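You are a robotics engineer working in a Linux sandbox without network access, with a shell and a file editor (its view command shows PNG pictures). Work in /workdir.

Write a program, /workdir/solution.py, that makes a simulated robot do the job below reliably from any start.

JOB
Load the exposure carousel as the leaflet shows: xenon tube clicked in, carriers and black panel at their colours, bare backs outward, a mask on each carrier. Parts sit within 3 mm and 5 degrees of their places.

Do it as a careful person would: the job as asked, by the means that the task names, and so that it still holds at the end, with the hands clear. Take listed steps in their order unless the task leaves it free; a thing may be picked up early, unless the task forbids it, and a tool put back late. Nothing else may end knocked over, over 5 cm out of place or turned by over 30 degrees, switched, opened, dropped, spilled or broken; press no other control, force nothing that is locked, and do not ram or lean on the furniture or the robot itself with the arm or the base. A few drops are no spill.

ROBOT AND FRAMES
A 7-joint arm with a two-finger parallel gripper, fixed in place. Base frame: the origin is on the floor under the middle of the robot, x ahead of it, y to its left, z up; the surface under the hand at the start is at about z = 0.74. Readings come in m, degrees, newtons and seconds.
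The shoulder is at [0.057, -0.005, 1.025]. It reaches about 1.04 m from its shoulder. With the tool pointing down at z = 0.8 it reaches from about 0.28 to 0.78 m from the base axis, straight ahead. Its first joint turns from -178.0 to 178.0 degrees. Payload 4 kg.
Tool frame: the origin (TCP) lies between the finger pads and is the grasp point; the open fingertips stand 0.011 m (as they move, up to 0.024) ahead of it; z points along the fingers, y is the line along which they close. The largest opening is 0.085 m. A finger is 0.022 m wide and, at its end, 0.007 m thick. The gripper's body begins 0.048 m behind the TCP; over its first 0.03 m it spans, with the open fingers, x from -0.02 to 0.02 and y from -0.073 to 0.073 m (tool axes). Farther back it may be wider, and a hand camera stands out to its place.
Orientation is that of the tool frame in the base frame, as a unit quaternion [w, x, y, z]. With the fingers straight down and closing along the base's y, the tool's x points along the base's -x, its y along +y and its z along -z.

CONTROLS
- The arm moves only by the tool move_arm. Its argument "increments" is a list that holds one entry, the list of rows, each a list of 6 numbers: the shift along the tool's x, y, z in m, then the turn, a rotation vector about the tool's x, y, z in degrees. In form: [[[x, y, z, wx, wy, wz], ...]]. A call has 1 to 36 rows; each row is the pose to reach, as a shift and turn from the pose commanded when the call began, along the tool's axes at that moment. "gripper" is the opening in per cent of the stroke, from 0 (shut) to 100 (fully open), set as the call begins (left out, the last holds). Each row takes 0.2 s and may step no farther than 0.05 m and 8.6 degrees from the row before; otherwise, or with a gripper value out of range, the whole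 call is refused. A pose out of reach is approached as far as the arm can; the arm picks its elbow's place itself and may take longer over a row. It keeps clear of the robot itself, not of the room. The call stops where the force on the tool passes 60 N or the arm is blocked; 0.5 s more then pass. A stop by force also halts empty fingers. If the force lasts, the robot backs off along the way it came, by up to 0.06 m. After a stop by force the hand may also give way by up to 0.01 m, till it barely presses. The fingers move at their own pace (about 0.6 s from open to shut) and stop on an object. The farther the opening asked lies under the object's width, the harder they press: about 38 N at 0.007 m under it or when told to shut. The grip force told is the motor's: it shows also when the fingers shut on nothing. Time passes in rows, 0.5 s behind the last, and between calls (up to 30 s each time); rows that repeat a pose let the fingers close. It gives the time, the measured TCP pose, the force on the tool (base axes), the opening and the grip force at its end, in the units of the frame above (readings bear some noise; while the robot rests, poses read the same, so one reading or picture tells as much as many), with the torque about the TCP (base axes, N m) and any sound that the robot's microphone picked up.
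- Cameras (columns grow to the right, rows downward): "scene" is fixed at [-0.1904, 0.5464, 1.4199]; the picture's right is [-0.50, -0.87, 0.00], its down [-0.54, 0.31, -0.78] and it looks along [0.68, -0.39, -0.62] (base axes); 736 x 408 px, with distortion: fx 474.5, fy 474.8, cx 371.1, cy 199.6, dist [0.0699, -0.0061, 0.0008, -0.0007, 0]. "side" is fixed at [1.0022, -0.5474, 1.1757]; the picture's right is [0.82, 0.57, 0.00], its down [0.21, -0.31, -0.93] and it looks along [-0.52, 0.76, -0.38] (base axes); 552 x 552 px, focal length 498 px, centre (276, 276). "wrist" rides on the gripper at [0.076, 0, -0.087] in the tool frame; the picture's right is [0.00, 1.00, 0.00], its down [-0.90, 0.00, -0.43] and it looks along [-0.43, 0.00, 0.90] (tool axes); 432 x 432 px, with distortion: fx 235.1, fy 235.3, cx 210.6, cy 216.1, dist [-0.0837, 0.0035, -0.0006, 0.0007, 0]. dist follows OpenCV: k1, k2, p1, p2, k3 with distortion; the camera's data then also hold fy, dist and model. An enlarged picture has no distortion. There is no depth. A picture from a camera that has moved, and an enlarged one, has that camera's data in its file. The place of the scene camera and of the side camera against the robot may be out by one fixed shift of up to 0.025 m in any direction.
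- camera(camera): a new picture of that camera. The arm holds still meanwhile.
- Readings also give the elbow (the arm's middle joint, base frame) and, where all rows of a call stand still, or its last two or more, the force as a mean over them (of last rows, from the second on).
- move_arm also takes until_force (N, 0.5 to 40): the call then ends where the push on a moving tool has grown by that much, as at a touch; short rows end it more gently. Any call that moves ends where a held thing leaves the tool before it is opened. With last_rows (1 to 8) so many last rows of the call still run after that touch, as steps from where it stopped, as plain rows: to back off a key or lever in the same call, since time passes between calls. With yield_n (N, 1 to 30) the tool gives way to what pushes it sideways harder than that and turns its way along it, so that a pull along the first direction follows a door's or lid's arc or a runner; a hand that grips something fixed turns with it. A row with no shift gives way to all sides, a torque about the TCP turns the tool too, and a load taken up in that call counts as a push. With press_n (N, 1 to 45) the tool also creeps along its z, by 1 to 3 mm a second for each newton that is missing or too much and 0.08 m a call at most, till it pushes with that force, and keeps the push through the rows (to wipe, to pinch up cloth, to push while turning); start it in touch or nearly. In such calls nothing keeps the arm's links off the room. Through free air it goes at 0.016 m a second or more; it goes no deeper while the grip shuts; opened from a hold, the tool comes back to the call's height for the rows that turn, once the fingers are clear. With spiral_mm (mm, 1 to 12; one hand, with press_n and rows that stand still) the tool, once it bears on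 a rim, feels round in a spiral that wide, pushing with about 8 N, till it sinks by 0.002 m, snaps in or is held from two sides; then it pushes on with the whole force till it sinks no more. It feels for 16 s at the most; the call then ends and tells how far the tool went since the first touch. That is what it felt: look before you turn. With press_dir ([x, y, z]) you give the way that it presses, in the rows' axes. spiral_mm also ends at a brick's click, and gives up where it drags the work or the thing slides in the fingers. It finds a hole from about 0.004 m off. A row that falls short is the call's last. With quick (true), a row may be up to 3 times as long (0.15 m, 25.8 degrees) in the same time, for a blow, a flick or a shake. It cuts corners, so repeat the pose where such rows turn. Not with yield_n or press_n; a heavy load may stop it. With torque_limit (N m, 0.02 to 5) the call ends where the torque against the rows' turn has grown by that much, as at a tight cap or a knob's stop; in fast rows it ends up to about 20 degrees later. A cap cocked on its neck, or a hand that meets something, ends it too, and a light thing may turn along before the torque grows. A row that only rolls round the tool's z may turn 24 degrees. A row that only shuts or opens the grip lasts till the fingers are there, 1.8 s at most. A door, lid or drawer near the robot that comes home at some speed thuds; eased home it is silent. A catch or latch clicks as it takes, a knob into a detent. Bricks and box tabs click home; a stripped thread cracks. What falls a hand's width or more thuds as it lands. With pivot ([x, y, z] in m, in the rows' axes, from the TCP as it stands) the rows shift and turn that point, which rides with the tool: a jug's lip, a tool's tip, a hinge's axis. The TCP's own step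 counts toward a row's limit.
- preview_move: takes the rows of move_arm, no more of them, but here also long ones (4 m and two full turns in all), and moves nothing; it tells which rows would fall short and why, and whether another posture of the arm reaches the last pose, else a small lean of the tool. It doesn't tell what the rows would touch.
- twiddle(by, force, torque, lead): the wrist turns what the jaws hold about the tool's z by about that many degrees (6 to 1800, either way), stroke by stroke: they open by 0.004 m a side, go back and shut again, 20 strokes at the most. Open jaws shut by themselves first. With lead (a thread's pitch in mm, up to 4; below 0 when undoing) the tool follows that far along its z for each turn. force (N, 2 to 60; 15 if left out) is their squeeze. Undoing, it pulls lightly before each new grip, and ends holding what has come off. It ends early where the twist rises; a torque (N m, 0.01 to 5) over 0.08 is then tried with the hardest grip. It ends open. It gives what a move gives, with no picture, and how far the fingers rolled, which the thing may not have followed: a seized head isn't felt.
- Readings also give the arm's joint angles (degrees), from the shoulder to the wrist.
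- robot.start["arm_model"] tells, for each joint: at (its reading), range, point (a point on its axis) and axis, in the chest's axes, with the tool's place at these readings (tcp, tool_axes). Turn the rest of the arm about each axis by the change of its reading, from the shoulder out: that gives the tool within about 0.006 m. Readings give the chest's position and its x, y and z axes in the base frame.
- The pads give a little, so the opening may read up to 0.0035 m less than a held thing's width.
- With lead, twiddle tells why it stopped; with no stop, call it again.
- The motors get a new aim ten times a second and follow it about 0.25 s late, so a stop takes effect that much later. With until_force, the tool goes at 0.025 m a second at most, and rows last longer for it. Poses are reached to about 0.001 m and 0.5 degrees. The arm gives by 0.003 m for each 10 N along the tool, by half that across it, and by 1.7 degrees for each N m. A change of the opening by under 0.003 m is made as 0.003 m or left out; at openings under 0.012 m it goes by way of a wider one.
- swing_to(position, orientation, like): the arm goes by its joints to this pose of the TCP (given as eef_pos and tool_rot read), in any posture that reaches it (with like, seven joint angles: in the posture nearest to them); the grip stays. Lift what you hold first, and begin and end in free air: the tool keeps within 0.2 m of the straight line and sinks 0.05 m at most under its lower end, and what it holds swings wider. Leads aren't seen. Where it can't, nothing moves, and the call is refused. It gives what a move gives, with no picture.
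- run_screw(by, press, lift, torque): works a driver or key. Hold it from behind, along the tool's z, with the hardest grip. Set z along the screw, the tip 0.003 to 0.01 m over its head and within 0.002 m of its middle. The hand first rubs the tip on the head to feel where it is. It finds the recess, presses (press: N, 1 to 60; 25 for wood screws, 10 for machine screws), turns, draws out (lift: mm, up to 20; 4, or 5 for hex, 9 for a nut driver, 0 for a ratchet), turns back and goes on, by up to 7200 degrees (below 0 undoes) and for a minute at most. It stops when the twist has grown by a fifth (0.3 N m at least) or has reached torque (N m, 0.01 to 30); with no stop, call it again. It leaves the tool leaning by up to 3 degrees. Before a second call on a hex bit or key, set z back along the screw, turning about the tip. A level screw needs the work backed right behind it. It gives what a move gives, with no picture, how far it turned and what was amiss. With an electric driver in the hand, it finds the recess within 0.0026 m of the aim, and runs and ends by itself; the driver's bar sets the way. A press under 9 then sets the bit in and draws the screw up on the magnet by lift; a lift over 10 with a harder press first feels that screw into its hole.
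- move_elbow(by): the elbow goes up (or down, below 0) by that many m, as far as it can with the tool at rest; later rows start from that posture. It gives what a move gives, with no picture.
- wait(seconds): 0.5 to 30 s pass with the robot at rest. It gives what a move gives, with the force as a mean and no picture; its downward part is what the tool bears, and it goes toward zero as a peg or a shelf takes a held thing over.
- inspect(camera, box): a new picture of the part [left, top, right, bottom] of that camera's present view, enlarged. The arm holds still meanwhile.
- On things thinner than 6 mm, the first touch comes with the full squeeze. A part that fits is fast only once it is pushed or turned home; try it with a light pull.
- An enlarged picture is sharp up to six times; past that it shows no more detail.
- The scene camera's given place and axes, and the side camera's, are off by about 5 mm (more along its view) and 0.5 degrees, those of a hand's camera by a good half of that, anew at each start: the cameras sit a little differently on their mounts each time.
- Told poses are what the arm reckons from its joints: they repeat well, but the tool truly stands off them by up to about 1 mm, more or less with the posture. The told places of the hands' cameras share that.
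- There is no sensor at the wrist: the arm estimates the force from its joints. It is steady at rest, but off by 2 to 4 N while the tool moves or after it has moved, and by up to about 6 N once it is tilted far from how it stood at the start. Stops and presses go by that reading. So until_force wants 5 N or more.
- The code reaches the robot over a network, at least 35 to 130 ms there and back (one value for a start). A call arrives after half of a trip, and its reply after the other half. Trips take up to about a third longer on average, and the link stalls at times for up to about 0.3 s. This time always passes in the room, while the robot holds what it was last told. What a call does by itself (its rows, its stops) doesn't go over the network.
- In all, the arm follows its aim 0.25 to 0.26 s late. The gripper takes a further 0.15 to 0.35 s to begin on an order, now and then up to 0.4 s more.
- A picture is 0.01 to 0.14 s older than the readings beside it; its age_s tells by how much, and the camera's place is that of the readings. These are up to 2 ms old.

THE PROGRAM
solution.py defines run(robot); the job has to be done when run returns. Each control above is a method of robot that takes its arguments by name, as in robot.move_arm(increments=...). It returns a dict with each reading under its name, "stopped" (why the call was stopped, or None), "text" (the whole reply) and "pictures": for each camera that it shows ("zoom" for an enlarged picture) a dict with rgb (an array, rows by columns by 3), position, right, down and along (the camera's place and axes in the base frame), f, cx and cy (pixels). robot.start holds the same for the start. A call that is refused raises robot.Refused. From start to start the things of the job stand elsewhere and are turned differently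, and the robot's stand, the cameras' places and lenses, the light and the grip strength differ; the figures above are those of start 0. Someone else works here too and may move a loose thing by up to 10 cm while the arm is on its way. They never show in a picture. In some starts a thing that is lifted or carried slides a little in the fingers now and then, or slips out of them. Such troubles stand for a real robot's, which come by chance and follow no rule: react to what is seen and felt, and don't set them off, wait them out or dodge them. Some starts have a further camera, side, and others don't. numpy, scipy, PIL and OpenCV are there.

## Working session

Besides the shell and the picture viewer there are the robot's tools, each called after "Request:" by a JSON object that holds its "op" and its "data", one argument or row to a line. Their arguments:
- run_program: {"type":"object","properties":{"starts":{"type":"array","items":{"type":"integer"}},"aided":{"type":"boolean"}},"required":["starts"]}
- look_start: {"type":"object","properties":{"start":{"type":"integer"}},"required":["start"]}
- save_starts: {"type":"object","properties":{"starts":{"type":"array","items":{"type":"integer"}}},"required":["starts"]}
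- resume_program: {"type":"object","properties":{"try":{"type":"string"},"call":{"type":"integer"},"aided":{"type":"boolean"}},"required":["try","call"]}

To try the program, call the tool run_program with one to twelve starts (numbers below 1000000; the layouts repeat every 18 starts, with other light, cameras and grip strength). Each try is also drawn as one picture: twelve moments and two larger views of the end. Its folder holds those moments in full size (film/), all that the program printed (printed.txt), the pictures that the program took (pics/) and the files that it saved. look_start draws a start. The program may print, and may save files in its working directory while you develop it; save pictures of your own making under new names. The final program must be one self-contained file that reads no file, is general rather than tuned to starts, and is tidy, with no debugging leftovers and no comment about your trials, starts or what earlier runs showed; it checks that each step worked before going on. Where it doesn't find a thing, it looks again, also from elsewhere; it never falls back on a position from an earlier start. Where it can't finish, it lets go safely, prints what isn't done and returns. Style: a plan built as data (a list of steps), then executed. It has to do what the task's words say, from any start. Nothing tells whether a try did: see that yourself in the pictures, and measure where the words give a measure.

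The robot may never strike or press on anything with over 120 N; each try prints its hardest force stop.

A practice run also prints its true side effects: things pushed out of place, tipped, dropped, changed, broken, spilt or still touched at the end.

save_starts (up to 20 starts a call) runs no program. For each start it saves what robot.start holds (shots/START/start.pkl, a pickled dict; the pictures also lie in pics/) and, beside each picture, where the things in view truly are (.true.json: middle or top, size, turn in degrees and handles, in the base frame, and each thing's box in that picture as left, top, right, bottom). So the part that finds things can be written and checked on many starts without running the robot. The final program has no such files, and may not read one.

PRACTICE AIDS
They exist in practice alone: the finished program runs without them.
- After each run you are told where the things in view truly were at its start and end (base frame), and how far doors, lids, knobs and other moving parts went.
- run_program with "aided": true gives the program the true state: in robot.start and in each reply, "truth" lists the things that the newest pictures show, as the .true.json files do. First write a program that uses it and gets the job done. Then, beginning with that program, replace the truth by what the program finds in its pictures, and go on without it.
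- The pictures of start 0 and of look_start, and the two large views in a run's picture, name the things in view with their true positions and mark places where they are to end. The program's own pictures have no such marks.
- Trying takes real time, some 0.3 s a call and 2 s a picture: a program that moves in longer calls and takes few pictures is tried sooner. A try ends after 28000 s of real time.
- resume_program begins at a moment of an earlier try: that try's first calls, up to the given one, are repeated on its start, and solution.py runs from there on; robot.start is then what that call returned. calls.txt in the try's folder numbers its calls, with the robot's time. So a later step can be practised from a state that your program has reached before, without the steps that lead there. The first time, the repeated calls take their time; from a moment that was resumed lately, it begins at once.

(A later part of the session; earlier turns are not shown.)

```bash
cd /workdir && cat src/c_*.py src/d_*.py
```

```text
# ---------------------------------------------------------------- seeing

class View:
    """An enlarged picture of the hand camera, with the things known to hide parts of it."""

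    def __init__(self, picture, mount, blockers=()):
        self.rgb = np.asarray(picture["rgb"])
        self.image = cv2.GaussianBlur(self.rgb.astype(np.float32), (0, 0), 0.8)
        axes = np.array([picture["right"], picture["down"], picture["along"]]).T
        self.told = pose(Rotation.from_matrix(axes).as_matrix(), picture["position"])
        self.focal, self.centre = picture["f"], np.array([picture["cx"], picture["cy"]])
        self.blockers = list(blockers)
        self.set_mount(mount)

    def set_mount(self, mount):
        self.camera = self.told @ mount
        self.eye = self.camera[:3, 3]

    def depth(self, points):
        return (points - self.eye) @ self.camera[:3, 2]

    def project(self, points):
        local = (np.asarray(points) - self.eye) @ self.camera[:3, :3]
        return local[..., :2] / np.maximum(local[..., 2:], 1e-3) * self.focal + self.centre

    def on_level(self, pixels, z):
        flat = (np.asarray(pixels, float) - self.centre) / self.focal
        rays = np.concatenate([flat, np.ones_like(flat[..., :1])], axis=-1) @ self.camera[:3, :3].T
        return self.eye + rays * (z - self.eye[2]) / np.minimum(rays[..., 2:], -1e-3)

    def shows(self, points, border=3):
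        pixels = self.project(points)
        seen = ((pixels > border) & (pixels < np.array(self.rgb.shape[1::-1]) - 1 - border)).all(axis=-1)
        for frame, boxes in self.blockers:
            seen &= ~hidden_by(frame, boxes, self.eye, points)
        return seen

    def uncovered(self):
        """Which pixels nothing known stands in front of."""
        rows, columns = self.rgb.shape[:2]
        pixels = np.stack(np.meshgrid(np.arange(2, columns, 4), np.arange(2, rows, 4)), axis=-1)
        seen = self.shows(self.on_level(pixels.reshape(-1, 2), TABLE_Z), border=0).reshape(pixels.shape[:2])
        return cv2.resize(cv2.erode(seen.astype(np.uint8), None), (columns, rows), interpolation=cv2.INTER_NEAREST) > 0

    def sample(self, pixels, image=None):
        image = self.image if image is None else image
        where = [pixels[..., 1], pixels[..., 0]]
        if image.ndim == 2:
            return map_coordinates(image, where, order=1, mode="nearest")
        return np.stack([map_coordinates(image[..., k], where, order=1, mode="nearest") for k in range(3)], axis=-1)

    def balanced(self):
        """The picture in units of the bench's own grey."""
        small = self.image[::4, ::4].reshape(-1, 3)
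        plain = small[(np.ptp(small, axis=1) < 0.3 * small.max(axis=1)) & (small.max(axis=1) > 70)]
        return self.image / (np.median(plain, axis=0) if len(plain) > 50 else 170.0)

    @cached_property
    def edge_gaps(self):
        """For eight directions: how many pixels it is to the nearest edge that runs about that way."""
        level = np.log(self.image + 25)
        slopes = np.stack([cv2.Sobel(level, cv2.CV_32F, *order) for order in ((1, 0), (0, 1))])
        dx, dy = np.take_along_axis(slopes, np.hypot(*slopes).argmax(axis=2)[None, ..., None], axis=3)[..., 0]
        faint = max(0.06, 2.2 * np.median(np.hypot(dx, dy)))
        edges = cv2.Canny(*[(2000 * d).astype(np.int16) for d in (dx, dy)], 2000 * faint, 3600 * faint, L2gradient=True) > 0
        runs = np.arctan2(dx, -dy) * 8 / np.pi
        return np.array([cv2.distanceTransform((~edges | (np.abs((runs - k + 4) % 8 - 4) > 0.9)).astype(np.uint8), cv2.DIST_L2, 3)
                         for k in range(8)])

    def across(self, edges):
        """Each edge sample's pixel, its normal in the picture, and the length of a pixel there."""
        pixels = self.project(edges[:, :3])
        tangents = unit(self.project(edges[:, :3] + 1e-4 * edges[:, 3:]) - pixels)
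        return pixels, np.c_[-tangents[:, 1], tangents[:, 0]], self.depth(edges[:, :3]) / self.focal

    def steps(self, pixels, normals, reach, image=None):
        """Brightness steps along the normals: their offsets in pixels and their strengths."""
        offsets = np.arange(-reach - 2, reach + 2.1, 0.7)
        tangents = np.c_[normals[:, 1], -normals[:, 0]]
        spots = (pixels[:, None, None] + normals[:, None, None] * offsets[:, None, None]
                 + tangents[:, None, None] * np.array([-3.0, -1.5, 0.0, 1.5, 3.0])[:, None])
        profile = self.sample(spots, image).mean(axis=2)
        change = profile[:, 2:] - profile[:, :-2]
        slope = np.abs(change) if change.ndim == 2 else np.linalg.norm(change, axis=2) / np.sqrt(3)
        before, here, after = slope[:, :-2], slope[:, 1:-1], slope[:, 2:]
        exact = offsets[2:-2] + 0.35 * np.clip((before - after) / (before - 2 * here + after - 1e-9), -1, 1)
        return exact, np.where((here >= before) & (here > after), here, 0.0)


class EdgeMatch:
    """Edge samples of a model in some views, the steps found near them, and how they move with the pose."""

    def __init__(self, views, outline, frame, freedom, reach):
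        slopes, offsets, weights = [np.zeros((0, len(freedom)))], [np.zeros((0, 12))], [np.zeros((0, 12))]
        for view in views:
            local = outline(carry(inverse(frame), view.eye))
            local = local[view.shows(carry(frame, local[:, :3]))]
            if not len(local):
                continue
            pixels, normals, size = view.across(carry_edges(frame, local))
            moved = [view.project(carry(frame @ twist(0.01 * way), local[:, :3])) for way in freedom]
            slope = np.stack([np.sum((m - pixels) * normals, axis=1) * size * 100 for m in moved], axis=1)
            where, strength = view.steps(pixels, normals, max(4.0, reach / np.median(size)))
            best = np.argsort(-strength, axis=1)[:, :12]
            strength = np.take_along_axis(strength, best, axis=1)
            slopes.append(slope)
            offsets.append(np.take_along_axis(where, best, axis=1) * size[:, None])
            weights.append(strength ** 2 / (strength ** 2 + 3.5 ** 2) * (0.75 + 0.25 * strength / (strength + 15)))
        self.slopes, self.offsets, self.weights = np.vstack(slopes), np.vstack(offsets), np.vstack(weights)

    def likeliest(self, changes, blur):
        """Of many changes of the pose, the one that puts most samples on a step."""
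        ladder = np.arange(-0.03, 0.03, blur / 2)
        table = (self.weights[..., None] * np.exp(-0.5 * ((self.offsets[..., None] - ladder) / blur) ** 2)).max(axis=1)
        rungs = np.clip(np.rint((changes @ self.slopes.T + 0.03) / (blur / 2)).astype(int), 0, len(ladder) - 1)
        return changes[np.argmax(table[np.arange(len(table)), rungs].sum(axis=1))]

    def nearest(self, change, blur):
        misses = self.offsets - (self.slopes @ change)[:, None]
        weights = self.weights * np.exp(-0.5 * (misses / blur) ** 2)
        rows, best = np.arange(len(misses)), weights.argmax(axis=1)
        return misses[rows, best], weights[rows, best]


def fit_edges(views, outline, frame, search, slack=()):
    """Fit a model's edges to the views.

    search and slack are twists in the model's frame: the first are searched through to their full
    size, the second only give a little. Returns the pose and the share of the edges that were found.
    """
    search = np.array(search, float).reshape(-1, 6)
    freedom = np.vstack([search, np.array(slack, float).reshape(-1, 6)])
    extent = np.abs(EdgeMatch(views, outline, frame, search, 0.0).slopes)
    if len(extent) < 12:
        return frame, 0.0
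    extent = np.percentile(extent, 95, axis=0)
    for share in (1.0, 0.25):
        counts = np.clip(np.ceil(share * extent / 0.0004), 1, 13).astype(int)
        changes = np.array(list(product(*[np.linspace(-share, share, 2 * n + 1) for n in counts])))
        match = EdgeMatch(views, outline, frame, search, min(0.025, share * extent.sum() + 0.001))
        if len(match.slopes) < 12:
            return frame, 0.0
        blur = max(0.0003, 0.7 * (share * extent / counts).max())
        frame = frame @ twist(match.likeliest(changes, blur) @ search)
    stiffness = np.r_[np.full(len(search), 0.0001), np.full(len(freedom) - len(search), 0.0006)] ** 2
    match, change = EdgeMatch(views, outline, frame, freedom, 0.002), np.zeros(len(freedom))
    for blur in (0.0004, 0.0004, 0.0003, 0.0003, 0.0002, 0.0002, 0.0002):
        misses, weights = match.nearest(change, blur)
        weighted = match.slopes.T * weights
        change += np.linalg.solve(weighted @ match.slopes + np.diag(stiffness), weighted @ misses - stiffness * change)
    return frame @ twist(change @ freedom), float(match.nearest(change, 0.0003)[1].sum() / max(12, len(match.slopes)))


def ways(x=0.0, y=0.0, z=0.0, roll=0.0, pitch=0.0, yaw=0.0, about=np.eye(4)):
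    """Twists of the given sizes, along and round the axes of the frame about."""
    twists = np.diag([x, y, z, *np.radians([roll, pitch, yaw])])
    shifts, turns = twists[:, :3] @ about[:3, :3].T, twists[:, 3:] @ about[:3, :3].T
    return np.c_[shifts + np.cross(about[:3, 3], turns), turns][twists.any(axis=1)]


def tint(colours):
    """Colours as points of the hue circle, as far out as they are saturated."""
    r, g, b = np.moveaxis(colours, -1, 0)
    return (r - (g + b) / 2 + 1j * np.sqrt(0.75) * (g - b)) / (colours.max(axis=-1) + 0.15)


def unlikeness(colours):
    """How far each balanced colour is from each of COLOURS."""
    tints = tint(colours)[..., None]
    off = np.abs(np.angle(tints * np.exp(-1j * np.radians(list(HUES.values())))))
    coloured = np.minimum(off / np.radians(45), 1.5) + np.clip(1 - np.abs(tints) / 0.2, 0, 1)
    black = np.clip(np.abs(tints) / 0.2 - 0.4, 0, 1.5) + np.clip(colours.mean(axis=-1, keepdims=True) * 2 - 1.1, 0, 1)
    return np.concatenate([coloured, black], axis=-1)


def name_colours(colours):
    """Give each of seven colours a name of its own; also tells the worst mismatch."""
    costs = unlikeness(np.array(colours))
    rows, columns = linear_sum_assignment(costs)
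    return [COLOURS[c] for c in columns], costs[rows, columns].max()


def colour_at(views, points):
    """The median balanced colour of the points in the views that show them, or None."""
    found = [view.sample(view.project(points[view.shows(points)]), view.balanced()) for view in views]
    found = np.vstack(found)
    return np.median(found, axis=0) if len(found) else None


def slot_frame(index):
    """Where a carrier stands in the carousel's frame, its back outward."""
    return turn("z", index * 360 / 7) @ shift(y=SLOT_RADIUS)


def label_points(index):
    return carry(turn("z", index * 360 / 7), [(x, y, 0) for x in (-0.009, 0, 0.009) for y in (0.096, 0.099)])


def label_edges():
    corners = [(-LABEL_HALF, LABEL_IN + 0.006, 0), (-LABEL_HALF, LABEL_OUT, 0),
               (LABEL_HALF, LABEL_OUT, 0), (LABEL_HALF, LABEL_IN + 0.006, 0)]
    return np.vstack([segment(*corners[i:i + 2], count) for i, count in enumerate((4, 8, 4))])


def carousel_outline(eye):
    mouth = [rectangle(SLOT_HALF[0] - inset, SLOT_HALF[1] - inset, SLOT_TOP, 6, 3) for inset in (0, 0.0025)]
    one = np.vstack([label_edges(), carry_edges(shift(y=SLOT_RADIUS), np.vstack(mouth))])
    return np.vstack([carry_edges(turn("z", i * 360 / 7), one) for i in range(7)]
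                     + [circle(SOCKET_RADIUS, SOCKET_TOP - 0.0005, 24)])


def spot_carousel(views, level):
    """The carousel's rough pose from its ring of coloured labels, or None."""
    radius, best, best_cost = 0.098, None, 0.75
    for view in views:
        tints = tint(view.balanced())
        count, _, stats, middles = cv2.connectedComponentsWithStats((np.abs(tints) > 0.16).astype(np.uint8))
        spots = view.on_level(middles, level)
        areas = stats[:, 4] * (view.depth(spots) / view.focal) ** 2
        spots = spots[(areas > 8e-5) & (areas < 1.2e-3)]
        flat = spots[:, 0] + 1j * spots[:, 1]
        for (a, b), sense in product(combinations(flat, 2), (1, -1)):
            if not 0.072 < abs(a - b) < 0.098:
                continue
            corner = np.exp(sense * 2j * np.pi * np.arange(7) / 7)
            centre = (a * corner[1] - b) / (corner[1] - 1)
            gaps = np.abs(centre + (a - centre) * corner[:, None] - flat)
            hit = gaps.min(axis=1) < 0.02
            if hit.sum() < 4:
                continue
            (centre, spoke), *_ = np.linalg.lstsq(np.c_[np.ones(7), corner][hit], flat[gaps.argmin(axis=1)][hit], rcond=None)
            frame = standing((centre.real, centre.imag, level), np.degrees(np.angle(spoke)) - 90)
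            labels = [carry(frame, label_points(i)) for i in range(7)]
            if abs(abs(spoke) - radius) > 0.008 or not view.shows(np.vstack(labels)).all():
                continue
            cost = np.sort(unlikeness(np.array([colour_at([view], p) for p in labels])).min(axis=0))[-2]
            if cost - 0.05 * hit.sum() < best_cost:
                best, best_cost = frame, cost - 0.05 * hit.sum()
    return best


def calibrate(views, carousel):
    """Fit the carousel's place on the bench and the camera's error on its mount to the labels."""
    edges = np.vstack([carry_edges(turn("z", i * 360 / 7), label_edges()) for i in range(7)])
    darkness = [view.image.min(axis=2) for view in views]
    values = np.zeros(9)
    loose = np.array([0.02, 0.02, 0.1, 0.003, 0.003, 0.006, 0.006, 0.006, 0.006])

    def arrange(values):
        for view in views:
            view.set_mount(twist(values[3:]))
        return carousel @ twist(np.r_[values[:2], 0, 0, 0, values[2]])

    def misses(values, found):
        points = carry(arrange(values), edges[:, :3])
        return np.concatenate([np.sum((view.project(points[ok]) - pixels) * normals, axis=1) * size / 0.0003
                               for view, (ok, pixels, normals, size) in zip(views, found)] + [3 * values / loose])

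    for reach in (0.009, 0.006, 0.004, 0.002, 0.0015):
        placed, found = carry_edges(arrange(values), edges), []
        for view, image in zip(views, darkness):
            pixels, normals, size = view.across(placed)
            where, strength = view.steps(pixels, normals, reach / np.median(size), image)
            ahead = normals[:, None] * 1.5
            spots = pixels[:, None] + normals[:, None] * where[..., None]
            strength *= view.sample(spots - ahead, image) > view.sample(spots + ahead, image)
            best = np.arange(len(pixels)), strength.argmax(axis=1)
            ok = view.shows(placed[:, :3]) & (strength[best] > 12)
            found.append((ok, spots[best][ok], normals[ok], size[ok]))
        values = least_squares(misses, values, args=(found,), loss="cauchy", x_scale=loose).x
    agreed = np.sum(np.abs(misses(values, found)[:-len(values)]) < 2.5) / (len(edges) * len(views))
    return arrange(values), twist(values[3:]), agreed
# ---------------------------------------------------------------- the parts

def tube_outline(eye):
    return np.vstack([circle(0.0075, 0.112, 28), flanks(eye, 0.008, 0.095, 0.110, 6), flanks(eye, 0.008, 0.001, 0.024, 5),
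                      *[near_half(circle(0.0079, z, 20), eye) for z in (0.0, 0.025, 0.094)]])


def cylinder_outline(eye):
    return np.vstack([circle(0.027, 0.125, 48), circle(0.024, 0.125, 48), flanks(eye, 0.027, 0.0, 0.120, 16),
                      near_half(circle(0.027, 0.0, 48), eye)])


def cover_dots():
    return [0.015 * heading(45 * i)[:2] for i in range(8)]


def cover_outline(eye):
    return np.vstack([circle(0.0274, 0.020, 48)] + [circle(0.003, 0.020, 8, dot) for dot in cover_dots()])


def carrier_outline(eye):
    top = [segment((-0.019, y, 0.12), (0.019, y, 0.12), 14) for y in (-0.0038, 0.0038)]
    top += [segment((x, -0.002, 0.12), (x, 0.002, 0.12), 6) for x in (-0.021, 0.021)]
    head = box_edges(eye, 0.022, 0.0038, 0.12 - HEAD, 0.118, 0.003)
    body = box_edges(eye, 0.0225, 0.004, 0.0, 0.12 - HEAD, 0.004)
    upright = np.abs(body[:, 5]) > 0.5
    return np.vstack([*top, head[head[:, 2] < 0.1179], body[upright][::2], body[~upright & (body[:, 2] < 0.05)]])


def mask_outline(eye):
    edges = [box_edges(eye, 0.0251, 0.0066, 0.0, 0.038, 0.003)]
    edges += [rectangle(0.0241, 0.0056, z, 12, 4) for z, facing in ((0.038, eye[2] > 0.038), (0.0, eye[2] < 0)) if facing]
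    return np.vstack(edges)


def stencil(samples, first, second, sign):
    """Rows of an edge sample, the normals of two faces, and 1 within a part, -1 just round it or 0 on its edge.

    A row counts in those views that see just one of its two faces.
    """
    return np.c_[samples, np.tile([*first, *second, sign], (len(samples), 1))]


def prism_stencil(half, corners, low, high, signs=(1, 0, -1), floor=True):
    rows = []
    normals = [heading(360 * i / corners) for i in range(corners + 1)]
    for sign in signs:
        size, bottom, top = np.array([*half, 0]) - sign * 0.002, low + sign * 0.002, high - sign * 0.002
        feet = [(a + b) / (1 + a @ b) * size for a, b in zip(normals, normals[1:])]
        for i, foot in enumerate(feet):
            uprights = segment(foot + bottom * UP, foot + top * UP, 2 + int((high - low) / 0.02))
            rows.append(stencil(uprights, normals[i], normals[i + 1], sign))
            across = segment(feet[i - 1], foot, 1 + int(length(foot - feet[i - 1]) / 0.011), 0.2)
            for z, face in ((top, UP), (bottom, -UP))[:1 + floor]:
                rows.append(stencil(carry_edges(shift(z=z), across), normals[i], face, sign))
    return np.vstack(rows)


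def face_stencil(samples, normal, sign):
    return stencil(samples, normal, (0, 0, 0), sign)


def fabric_border(y, inset=0.0, count=5):
    half, low, high = FABRIC
    border = rectangle(half - inset, (high - low) / 2 - inset, 0, 2, count)
    return carry_edges(shift(y=y, z=(low + high) / 2) @ turn("x", 90), border)


def tube_stencil():
    return np.vstack([prism_stencil((0.0077, 0.0077), 8, 0, 0.025), prism_stencil((0.0077, 0.0077), 8, 0.094, 0.112, [0]),
                      *[stencil(segment(0.007 * heading(a + 22.5) + 0.03 * UP, 0.007 * heading(a + 22.5) + 0.09 * UP, 4),
                                heading(a), heading(a + 45), 0) for a in range(0, 360, 45)]])


def cover_stencil():
    blanks = np.vstack([circle(0.007, 0.02, 8), circle(0.015, 0.02, 16)[1::2], circle(0.0225, 0.02, 8)])
    return np.vstack([face_stencil(circle(0.015, 0.02, 8), UP, 1), face_stencil(blanks, UP, -1),
                      prism_stencil((0.0265, 0.0265), 12, 0.01, 0.02, [0]), face_stencil(circle(0.0217, 0, 24), -UP, 0)])


def carrier_stencil():
    half, front, back = (0.0225, 0.004), (0, -1, 0), (0, 1, 0)
    return np.vstack([HEAD_STENCIL, prism_stencil(half, 4, 0, 0.120 - HEAD, [0]), face_stencil(fabric_border(-0.004), front, 0),
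                      face_stencil(fabric_border(-0.004, 0.004, 3), front, 1), face_stencil(fabric_border(0.004, 0.004, 3), back, -1),
                      face_stencil(segment((-0.018, -0.004, 0.012), (0.018, -0.004, 0.012), 4), front, -1)])


def mask_stencil():
    half, rows = np.array([0.0251, 0.0066, 0.019]), [prism_stencil((0.0251, 0.0066), 4, 0, 0.038, (1, -1))]
    for axis, sense in product(range(3), (1, -1)):
        order = np.roll([0, 1, 2], 2 - axis)
        border = rectangle(*half[order[:2]], sense * half[axis], *(1 + half[order[:2]] // 0.007).astype(int))
        rows.append(face_stencil(carry_edges(pose(np.eye(3)[:, order], (0, 0, 0.019)), border), sense * np.eye(3)[axis], 0))
    return np.vstack(rows)


HEAD_STENCIL = prism_stencil((0.0225, 0.004), 4, 0.120 - HEAD, 0.120, floor=False)


@dataclass(eq=False)
class Kind:
    """The shape of a part, how it is recognised and how it may be held."""
    half: tuple
    height: float
    outline: object
    stencil: np.ndarray
    spots: tuple            # the heights on its axis where it catches the eye
    depth: float            # how far the fingertips reach down from its top
    sides: dict             # bearings of the camera, in the part's frame, for a grip, and their costs
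    rests: tuple = (0, 90)  # the tilts in which it is looked for all over the bench
    round: bool = False
    reversible: bool = False

    def __post_init__(self):
        self.shell = round_shell(self.half[0], self.height) if self.round else box_shell(*self.half, self.height)
        self.box = np.array([[(-self.half[0], -self.half[1], 0), (*self.half, self.height)]])
        self.pivot = self.spots[0] * UP
        self.flips = [np.eye(4), shift(z=self.height) @ turn("x", 180)][:1 + self.reversible]

    def width(self, side):
        return 2 * self.half[0 if self.round or side % 180 else 1]


ALL_ROUND = dict.fromkeys(range(0, 360, 30), 0)
TUBE = Kind((0.008, 0.008), 0.112, tube_outline, tube_stencil(), (0.0125, 0.103), 0.018, ALL_ROUND, round=True)
CYLINDER = Kind((0.027, 0.027), 0.125, cylinder_outline, prism_stencil((0.0265, 0.0265), 12, 0, 0.125), (0.0625, 0.025),
                0.026, ALL_ROUND, round=True, reversible=True)
COVER = Kind((0.028, 0.028), 0.020, cover_outline, cover_stencil(), (0.020,), 0.010, ALL_ROUND, (0, 180), round=True)
CARRIER = Kind((0.0225, 0.004), 0.120, carrier_outline, carrier_stencil(), (0.113, 0.097, 0.040), 0.028,
               {90: 0, 270: 2, 0: 16, 180: 16}, ())
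MASK = Kind((0.0251, 0.0066), 0.038, mask_outline, mask_stencil(), (0.019,), 0.020,
            {0: 0, 180: 0, 90: 2, 270: 2}, reversible=True)
KINDS = {"tube": TUBE, "cylinder": CYLINDER, "cover": COVER, "mask": MASK, **dict.fromkeys(COLOURS, CARRIER)}
PAD = 0.010                     # from the spot that is gripped to the fingertips


@dataclass(eq=False)
class Part:
    name: str
    frame: np.ndarray = None    # None while its place is not known
    placed: bool = False

    @property
    def kind(self):
        return KINDS[self.name]

    def middle(self):
        return carry(self.frame, (0, 0, self.kind.height / 2))

    def shell(self):
        return carry(self.frame, self.kind.shell)

    def upright(self):
        return abs(self.frame[2, 2]) > 0.995


def grip_frame(kind, side, tilt):
    """The tool's pose in the frame of a part that it holds."""
    return shift(z=kind.height - kind.depth + PAD) @ pointing_down(side, tilt) @ shift(z=PAD - fingertip(kind.width(side)))
```

```bash
cd /workdir && cat src/e_*.py src/f_*.py
```

```text
# ---------------------------------------------------------------- finding

def ramp(values, zero, one):
    return np.clip((values - zero) / (one - zero), 0, 1)


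def surround(bright, size):
    """The brightness with all dark spots under that many pixels filled in."""
    return cv2.morphologyEx(bright, cv2.MORPH_CLOSE, np.ones((int(size) | 1,) * 2, np.uint8)) + 0.01


def cue(view, name):
    """How much each pixel looks like the named part: 0 to 1, or NaN where the hand is in the way."""
    colours = view.balanced()
    r, g, b = np.moveaxis(colours + 0.02, -1, 0)
    bright, grey = colours.max(axis=2), ramp(np.abs(tint(colours)), 0.24, 0.14)
    scale = view.focal / (view.eye[2] - TABLE_Z)
    if name in ("mask", "black"):
        likeness = ramp(bright / np.minimum(surround(bright, 0.075 * scale), 1), 0.75, 0.5) * grey
        if name == "mask":
            likeness = np.maximum(likeness, ramp(b / r, 1.05, 1.11) * ramp(bright, 1.15, 1.0) * grey)
    elif name == "cylinder":
        likeness = ramp(1 - r / g, 0.015, 0.055) * ramp(b / g, 1.03, 1.0) * grey
    elif name == "tube":
        ground = cv2.medianBlur(np.clip(100 * bright, 0, 255).astype(np.uint8), int(0.05 * scale) | 1) / 100 + 0.1
        likeness = ramp((bright + 0.1) / ground, 1.05, 1.2) * grey
    elif name == "cover":
        ground = surround(bright, 0.014 * scale)
        likeness = ramp(bright / ground, 0.85, 0.55) * ramp(ground, 0.4, 0.6)
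    else:
        likeness = ramp(unlikeness(colours)[..., COLOURS.index(name)], 0.5, 0.25) * ramp(np.abs(tint(colours)), *((0.27, 0.37) if name == "blue" else (0.15, 0.22)))
    return np.pad(np.where(view.uncovered(), likeness, np.nan), 1, constant_values=np.nan).astype(np.float32)


class Evidence:
    """What several views show of one kind of part."""

    def __init__(self, views, name):
        self.views, self.cues = views, [cue(view, name) for view in views]

    def readings(self, points):
        for view, likeness in zip(self.views, self.cues):
            pixels = np.clip(view.project(points) + 1.5, 0, np.array(likeness.shape[::-1]) - 1).astype(int)
            yield view, likeness[pixels[..., 1], pixels[..., 0]]

    def lay(self, stencil, frames):
        """Lay a stencil at each pose. For each view: the points, which of them count, and the likeness there."""
        points, first, second = stencil[:, :3], stencil[:, 6:9], stencil[:, 9:12]
        placed = points @ frames[:, :3, :3].transpose(0, 2, 1) + frames[:, None, :3, 3]
        for view, values in self.readings(placed):
            eyes = np.einsum("nij,ni->nj", frames[:, :3, :3], view.eye - frames[:, :3, 3])
            counts = (eyes @ first.T > np.sum(points * first, axis=1)) != (eyes @ second.T > np.sum(points * second, axis=1))
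            yield view, placed, counts, values

    def match(self, stencil, frames):
        """For each pose: the likeness within the part's outline less that just round it, over the views."""
        stencil, scores = stencil[stencil[:, 12] != 0], []
        for _, _, counts, values in self.lay(stencil, frames):
            seen = counts & ~np.isnan(values)
            inside, outside = (np.where(seen & side, values, 0).sum(axis=1) / np.maximum((seen & side).sum(axis=1), 1)
                               for side in (stencil[:, 12] > 0, stencil[:, 12] < 0))
            scores.append(np.where(seen.sum(axis=1) > 0.8 * counts.sum(axis=1), inside - outside, np.nan))
        return np.nansum(scores, axis=0) / np.maximum(np.sum(~np.isnan(scores), axis=0), 2)

    def trace(self, stencil, frames, blur):
        """For each pose: the share of the part's outline that has an edge within about blur of it."""
        stencil, found, seen, whole = stencil[stencil[:, 12] == 0], 0.0, 0, 0
        ahead = 1e-3 * stencil[:, 3:6] @ frames[:, :3, :3].transpose(0, 2, 1)
        for view, placed, counts, values in self.lay(stencil, frames):
            rows, columns = np.nonzero(counts & ~np.isnan(values))
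            points = placed[rows, columns]
            pixels = view.project(points)
            runs = np.rint(np.angle(on_plane(view.project(points + ahead[rows, columns]) - pixels)) * 8 / np.pi).astype(int) % 8
            gaps = view.edge_gaps[runs, (pixels[:, 1] + 0.5).astype(int), (pixels[:, 0] + 0.5).astype(int)]
            found += np.bincount(rows, 1 / (1 + (gaps * view.depth(points) / view.focal / blur) ** 2), len(frames))
            seen, whole = seen + np.bincount(rows, minlength=len(frames)), np.maximum(whole, counts.sum(axis=1))
        return found / np.maximum(seen, 2 * whole + 1)

    def fits(self, kind, frames, blur):
        """How well each pose explains the views, by colour and by edges, without sinking into the bench."""
        sunk = np.maximum(0, TABLE_Z - 0.001 - (frames[:, 2, :3] @ kind.shell[::3].T).min(axis=1) - frames[:, 2, 3])
        share = 0.5 if kind in (CARRIER, CYLINDER) else 0.25
        return share * self.match(kind.stencil, frames) + (1 - share) * self.trace(kind.stencil, frames, blur) - 20 * sunk

    def blobs(self, centre, radius, levels, count):
        """The points on the levels where the likeness stands out most in all views."""
        ticks, reliefs = np.arange(-radius, radius, 0.003), []
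        grid = np.stack(np.meshgrid(centre[0] + ticks, centre[1] + ticks, levels, indexing="ij"), axis=-1)
        for layer in np.moveaxis(grid, 2, 0):
            values = np.array([values for _, values in self.readings(layer)])
            agreed = np.where(np.sum(~np.isnan(values), axis=0) >= 2, np.nan_to_num(values, nan=1.0).min(axis=0), 0)
            reliefs.append(cv2.GaussianBlur(agreed, (0, 0), 4) - cv2.GaussianBlur(agreed, (0, 0), 10))
        relief = np.stack(reliefs, axis=-1)
        peaks = (relief == maximum_filter(relief, (7, 7, 3))) & (relief > 0.01)
        return grid[peaks][np.argsort(-relief[peaks])[:count]]


def climb(score, frames, pivot, freedom, rounds=14, brood=12):
    """Improve each of many poses by ever smaller random shifts and turns about its pivot."""
    dice = np.random.default_rng(0)
    scores = score(frames)
    for size in np.geomspace(1, 0.12, rounds):
        steps = dice.normal(size=(len(frames) * brood, 6)) * freedom * size
        young = np.repeat(frames, brood, axis=0)
        middles = young[:, :3, :3] @ pivot + young[:, :3, 3]
        young[:, :3, :3] = Rotation.from_rotvec(steps[:, 3:]).as_matrix() @ young[:, :3, :3]
        young[:, :3, 3] = middles + steps[:, :3] - young[:, :3, :3] @ pivot
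        tried = score(young).reshape(-1, brood)
        best = np.arange(len(frames)) * brood + tried.argmax(axis=1)
        better = tried.max(axis=1) > scores
        frames[better], scores[better] = young[best[better]], tried.max(axis=1)[better]
    return frames, scores


def distinct(frames, scores, points, apart):
    """(score, pose) pairs, best first, without those that put the points close to where a better one has them."""
    places, kept = np.array([carry(frame, points) for frame in frames]).reshape(len(frames), -1), []
    for i in np.argsort(-scores):
        if (np.linalg.norm(places[kept] - places[i], axis=1) > apart).all():
            kept.append(i)
    return [(scores[i], frames[i]) for i in kept]


SLIDE = np.array([0.005, 0.005, 0, 0, 0, 0.3])
TUMBLE = np.array([0.004, 0.004, 0.004, 0.25, 0.25, 0.25])


def seek_standing(evidence, kind, centre, radius, floor):
    """Candidates for a part that stands on the given level."""
    def score(frames):
        return evidence.match(HEAD_STENCIL if kind is CARRIER else kind.stencil, frames)

    spots = evidence.blobs(centre, radius, [floor + kind.pivot[2]], 100)
    if not len(spots):
        return []
    if kind.round:
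        ways_to_stand = np.array([standing(offset, yaw) for offset in lattice(0.013, 0.013, 0.003) for yaw in (0, 15, 30)])
    else:
        ways_to_stand = np.array([turn("z", yaw) @ shift(x) for yaw in range(0, 180, 15) for x in (-0.014, 0, 0.014)])
    frames = np.array([shift(*spot[:2], floor) @ ways_to_stand for spot in spots])
    scores = np.array([score(row) for row in frames])
    best = np.argsort(-scores.max(axis=1))[:20, None]
    frames = frames[best, np.argsort(-scores[best[:, 0]], axis=1)[:, :3]].reshape(-1, 4, 4)
    return distinct(*climb(score, frames, kind.pivot, SLIDE / (1 + kind.round)), kind.pivot, 0.025)


def refine(evidence, kind, frames):
    """Candidates from rough poses of a part that may lie any way."""
    middle = kind.height / 2 * UP
    swings = [shift(*kind.pivot) @ turn("x", a) @ turn("z", b) @ shift(*-kind.pivot) for a in (0, -20, 20, 180) for b in (0, 90, 180)]
    for blur, size, pivot, count in ((0.004, 1.0, kind.pivot, 50), (0.002, 0.6, kind.pivot, 50), (0.0015, 0.25, middle, 20),
                                     (0.001, 0.08, middle, 20)):
        frames, scores = climb(lambda f: evidence.fits(kind, f, blur), frames, pivot, TUMBLE * size)
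        found = distinct(frames, scores, kind.box[0] * (0, 1 - kind.round, 1), 0.006)[:count]
        frames = np.array([frame for _, frame in found] + [frame @ swing for _, frame in found[:8] for swing in swings if size == 1])
    return found


def seek_fallen(evidence, kind, centre, radius):
    """Candidates for a part that may lie, lean or stand any way."""
    leans = [turn("x", a) @ turn("z", b) for a in (0, 25, 55, 75, 90, 105, 125) for b in ((0,) if kind.round else (0, 90, 180))]
    poses = np.array([turn("z", yaw) @ lean @ shift(z=-spot) for yaw in range(0, 360, 15) for lean in leans for spot in kind.spots])
    seeds = []
    for spot in evidence.blobs(centre, radius, TABLE_Z + np.arange(0.007, kind.height + 0.03, 0.012), 50):
        frames = shift(*spot) @ poses
        seeds += list(frames[np.argsort(-evidence.fits(kind, frames, 0.005))[:6]])
    spots = np.array([shift(*spot) for spot in lattice(radius, radius, 0.008) + [*centre[:2], TABLE_Z]])
    for rest in [turn("x", angle) for angle in kind.rests]:
        rest = shift(z=-carry(rest, kind.shell)[:, 2].min()) @ rest
        yaws = [0] if kind.round and abs(rest[2, 2]) > 0.5 else range(0, 180 if kind.reversible else 360, 12)
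        frames = np.array([spots @ turn("z", yaw) @ rest for yaw in yaws])
        scores = np.array([evidence.trace(kind.stencil, row, 0.004) for row in frames])
        seeds += list(frames.reshape(-1, 4, 4)[np.argsort(-scores.ravel())[:30]])
    return refine(evidence, kind, np.array(seeds)) if seeds else []


def fit_rack(carriers):
    """The rack's pose from carriers that stand in it, or None."""
    found, places = on_plane([frame[:3, 3] for frame in carriers]), on_plane(RACK_PLACES)
    best, most = None, 3
    for frame, place, flip in product(carriers, places, (1, -1)):
        spin = flip * on_plane(frame[:3, 0])
        gaps = np.abs(on_plane(frame[:3, 3]) + spin * (places - place) - found[:, None])
        hit = gaps.min(axis=1) < 0.022
        if hit.sum() > most:
            (centre, spin), *_ = np.linalg.lstsq(np.vander(places[gaps.argmin(axis=1)[hit]], 2, True), found[hit], rcond=None)
            best, most = standing((centre.real, centre.imag, TABLE_Z + PLATE), np.degrees(np.angle(spin))), hit.sum()
    return best


# ---------------------------------------------------------------- what is where, and how to move it

@dataclass
class Step:
    """One part goes to its seat."""
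    part: str
    slot: str = None            # the colour of its slot; None is the centre
    seat: float = 0.0           # the height of its foot over the plate at the end
    mouth: float = 0.0          # and where it enters its guide

    def __str__(self):
        return f"{self.part} to the {self.slot} slot" if self.slot else f"{self.part} to the centre"


@dataclass(eq=False)
class Place:
    """A pose in which a part may be put down."""
    frame: np.ndarray
    cost: float = 0.0
    mouth: float = 0.0          # how far above it the part enters a guide
    guide: tuple = None         # outline and pose of what to aim by
    final: bool = False


@dataclass(eq=False)
class Grip:
    part: Part
    flip: np.ndarray            # the end of the part that counts as its top
    hold: np.ndarray            # the tool's pose in the frame of the part
    side: float
    opening: float
    cost: float

    @property
    def width(self):
        return self.part.kind.width(self.side)


@dataclass(eq=False)
class Move:
    grip: Grip
    place: Place
    release: float              # how far above its place the part is let go
    cost: float


RELEASE_GAP = 0.007


def crowding(gap):
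    """The cost of a small gap between the hand and other things."""
    return np.inf if gap < -0.003 else max(0.0, 0.006 - gap) * 1000 + 40 * (gap < 0.0008)


def slant(tool):
    return angle_between(tool[:3, 2], -UP)


def within(corners, points):
    """Which points lie over the area that the corners span."""
    area = cv2.convexHull(np.array(corners, np.float32)[:, :2] * 1000)
    return np.array([cv2.pointPolygonTest(area, tuple(point[:2] * 1000), False) >= 0 for point in points])


def headroom(things, body, places):
    """How high the TCP must be at each place for body (points about it) to clear the things, however it is turned."""
    spread = np.abs(on_plane(body))
    order = np.argsort(spread)
    under = np.minimum.accumulate(body[order[::-1], 2])[::-1]
    heights = np.full(len(places), CARRY_Z - under[0])
    for top in np.arange(things[:, 2].max(), CARRY_Z - BERTH, -0.004):
        gaps = cKDTree(things[things[:, 2] > top - 0.004, :2]).query(places[:, :2], distance_upper_bound=0.3)[0]
        heights = np.maximum(heights, top + BERTH - np.interp(gaps - BERTH, spread[order], under, right=1.0))
    return heights


def pocket_outline(eye):
    return np.vstack([rectangle(SLOT_HALF[0] - inset, SLOT_HALF[1] - inset, SLOT_TOP, 12, 5) for inset in (0, 0.0025)])


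def socket_outline(eye):
    return np.vstack([circle(radius, SOCKET_TOP, 30) for radius in (0.010, SOCKET_RADIUS)])


class Bench:
    """The carousel, the rack and the parts, and the moves that the arm can make among them."""

    def __init__(self, arm):
        self.arm = arm
        self.parts = [Part(name) for name in ("tube", *COLOURS, "cylinder", "cover", *["mask"] * len(HUES))]
        self.carousel = self.rack = None
        self.labels = []
        self.sure_ground = []

    def loose(self, name=None):
        return [part for part in self.parts if not part.placed and name in (None, part.name)]

    def slot(self, colour):
        return self.carousel @ slot_frame(self.labels.index(colour))

    def pockets(self):
        return [self.rack @ shift(*place) for place in RACK_PLACES]

    def on_fixture(self, point, margin=0.0):
        """Whether a point lies over the carousel or the rack."""
        return (length((point - self.carousel[:3, 3])[:2]) < PLATE_RADIUS + margin
                or (np.abs(carry(inverse(self.rack), point)[:2]) < np.array(RACK_HALF) + margin).all())

    def obstacles(self, but=None):
        disc = lattice(PLATE_RADIUS, PLATE_RADIUS, 0.007)
        holder, socket = box_shell(*SLOT_HALF, SLOT_TOP), round_shell(SOCKET_RADIUS, SOCKET_TOP)
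        points = [carry(self.carousel, disc[np.linalg.norm(disc, axis=1) < PLATE_RADIUS]),
                  carry(self.carousel, round_shell(PLATE_RADIUS, 0)), carry(self.rack, lattice(*RACK_HALF, 0.007)),
                  carry(self.carousel, socket), carry(self.rack @ shift(*RACK_TUBE), socket)]
        points += [carry(frame, holder) for frame in [*map(self.slot, COLOURS), *self.pockets()]]
        return np.vstack(points + [part.shell() for part in self.parts if part is not but and part.frame is not None])

    def seats(self, step):
        kind = KINDS[step.part]
        base = self.slot(step.slot) if step.slot else self.carousel
        guide = (carousel_outline, self.carousel)
        if kind is MASK:
            guide = (carrier_outline, next(part.frame for part in self.parts if part.name == step.slot))
        yaws = range(0, 360, 15) if kind.round else (0, 180) if kind is MASK else (0,)
        return [Place(base @ standing((0, 0, step.seat), yaw), 0, step.mouth - step.seat, guide, True) for yaw in yaws]

    def free_spots(self, part):
        """A few roomy spots on the bench, among places where things are known to have stood."""
        spots = lattice(0.45, 0.45, 0.02) + [*self.carousel[:2, 3], TABLE_Z]
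        spots = spots[within(self.sure_ground, spots)]
        things = on_plane(self.obstacles(part)[::3])
        room = np.array([np.abs(things - spot).min() for spot in on_plane(spots)])
        merit = np.minimum(room, 0.1) - 0.2 * np.abs(np.abs(on_plane(spots - self.arm.shoulder)) - 0.56)
        return [frame[:3, 3] for _, frame in distinct([shift(*spot) for spot in spots], merit, (0, 0, 0), 0.08)[:3]]

    def stands(self, part):
        """Places where a part can wait upright for a better grip."""
        if part.kind is TUBE:
            socket = self.rack @ shift(*RACK_TUBE)
            return [Place(socket @ turn("z", yaw), 25, SOCKET_TOP, (socket_outline, socket)) for yaw in range(0, 360, 15)]
        if part.kind is CARRIER:
            frames = [(pocket @ turn("z", yaw), SLOT_TOP, (pocket_outline, pocket)) for pocket in self.pockets() for yaw in (0, 180)]
        else:
            frames = [(standing(spot, yaw), 0.0, None) for spot in self.free_spots(part) for yaw in range(0, 360, 30)]
        return [Place(frame, 25, mouth, guide) for frame, mouth, guide in frames if self.has_room(part, frame, 0.004 if guide else 0.02)]

    def beds(self, part):
        """Places where a fallen part can be laid so that a slanted hand can stand it up."""
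        kind, places = part.kind, []
        for spot, yaw, face in product(self.free_spots(part), range(0, 360, 30), (1, -1)):
            frame = standing(spot + kind.half[1] * UP, yaw) @ turn("x", 90 * face) @ shift(z=-kind.height / 2)
            strain = self.arm.strain(frame @ grip_frame(kind, 90 * face, -45))
            if np.isfinite(strain) and self.has_room(part, frame, 0.015):
                places.append(Place(frame, 55 + strain))
        return places

    def has_room(self, part, frame, margin):
        things = self.obstacles(part)
        local = carry(inverse(frame), things[things[:, 2] > carry(frame, part.kind.shell)[:, 2].min() + SLOT_TOP + 0.002]
                      if self.on_fixture(frame[:3, 3]) else things)
        return not ((local > part.kind.box[0, 0] - margin) & (local < part.kind.box[0, 1] + margin)).all(axis=1).any()

    def route(self, part, body, start, end):
        """The TCP's corners for carrying a part low over known ground, round tall things where it can, else over."""
        ground = np.vstack([self.sure_ground, carry(self.carousel, round_shell(PLATE_RADIUS, 0)), start, end])
        stops = np.array(list(product(np.arange(-0.539, 0.9, 0.022), np.arange(-0.66, 0.66, 0.022), [0.0])))
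        stops = carry(self.rack, stops)[:, :2]
        stops = stops[np.abs(on_plane(stops - start[:2])) + np.abs(on_plane(stops - end[:2])) < length((end - start)[:2]) + 0.14]
        stops = np.vstack([start[:2], end[:2], stops[within(ground, stops)]])
        low, cell = stops.min(axis=0), 0.004
        grid = np.stack(np.meshgrid(*[np.arange(a, b + 2 * cell, cell) for a, b in zip(low, stops.max(axis=0))], indexing="ij"), axis=-1)
        needed = headroom(self.obstacles(part), body, grid.reshape(-1, 2)).reshape(grid.shape[:2])
        lengths, heights = np.abs(on_plane(stops[:, None] - stops)), 0.0
        for share in np.linspace(0, 1, 50):
            cells = np.rint((stops[:, None] + share * (stops - stops[:, None]) - low) / cell).astype(int)
            heights = np.maximum(heights, needed[cells[..., 0], cells[..., 1]])
        costs = np.where(lengths < 0.3, lengths * (1 + 60 * (heights - needed.min())) + 0.03, np.inf)
        toward_end, path = dijkstra(costs, indices=1, return_predecessors=True)[1], [0]
        while path[-1] != 1:
            path.append(toward_end[path[-1]])
        levels = np.r_[start[2], heights[path[:-1], path[1:]], end[2]]
        levels = np.minimum(np.maximum.accumulate(levels), np.maximum.accumulate(levels[::-1])[::-1])
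        levels[-2] = max(levels[-2:])
        return np.array([(*stops[stop], level) for i, level in enumerate(levels[1:-1]) for stop in path[i:i + 2]])

    def grips(self, part):
        """The ways to take a part from where it is."""
        kind, things = part.kind, self.obstacles(part)
        things = things[np.abs(on_plane(things - part.middle())) < 0.3]
        for flip, side, tilt in product(kind.flips, kind.sides, np.arange(-120, 121, 7.5)):
            start = part.frame @ flip
            tool, width = start @ grip_frame(kind, side, tilt), kind.width(side)
            if slant(tool) > 62:
                continue
            cost = kind.sides[side] + slant(tool) / 20 + abs(tilt) / 20 + self.arm.strain(tool)
            cost += self.arm.strain(shift(z=0.04) @ tool)
            if not np.isfinite(cost):
                continue
            bite = PAD * abs(tool[2, 2]) + 0.011 * abs(tool[2, 0])
            options = []
            for back, gap in product((0.0, bite - 0.005, bite - 0.0026), (0.016, RELEASE_GAP)):
                eased = shift(z=back) @ tool
                room = min(clearance(eased, width + gap, things), lowest(eased, width) - TABLE_Z)
                options.append((crowding(room) + 700 * back + (gap < 0.01), back, gap))
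                if room > 0.006:
                    break
            extra, back, gap = min(options)
            if np.isfinite(extra):
                yield Grip(part, flip, inverse(start) @ shift(z=back) @ tool, side, width + gap, cost + extra)

    def best_move(self, grips, places, best=None):
        """The cheapest pair of a grip and a place, unless the given move is cheaper."""
        least = min((place.cost for place in places), default=np.inf)
        things = {part: self.obstacles(part) for part in {grip.part for grip in grips}}
        for grip, place in product(sorted(grips, key=lambda grip: grip.cost), places):
            limit = best.cost if best else np.inf
            if grip.cost + least >= limit:
                break
            tool = place.frame @ grip.hold
            if slant(tool) > 62:
                continue
            cost = grip.cost + place.cost + slant(tool) / 20 + self.arm.strain(shift(z=place.mouth + 0.015) @ tool)
            slides = place.final and grip.part.kind is MASK
            for release in np.arange(0.024, 0.075, 0.006) if slides else (0.0,):
                if cost + 150 * release >= limit:
                    break
                last = shift(z=release) @ tool
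                room = min(clearance(last, grip.width + RELEASE_GAP, things[grip.part]), lowest(last, grip.width) - TABLE_Z)
                total = cost + 150 * release + crowding(room)
                if total < limit:
                    best, limit = Move(grip, place, release, total), total
        return best

    def next_move(self, step):
        """Straight to the seat if that goes well, else by way of a stand, or of a bed for a fallen part."""
        parts = [part for part in self.loose(step.part) if part.frame is not None]
        grips = {part: list(self.grips(part)) for part in parts}
        move = self.best_move(sum(grips.values(), []), self.seats(step))
        for places, price in ((self.stands, 25), (self.beds, 55)):
            for part in parts:
                if not move or move.cost > price:
                    move = self.best_move(grips[part], places(part), move)
        if not move:
            raise Trouble("no grip gets at it")
        return move
```

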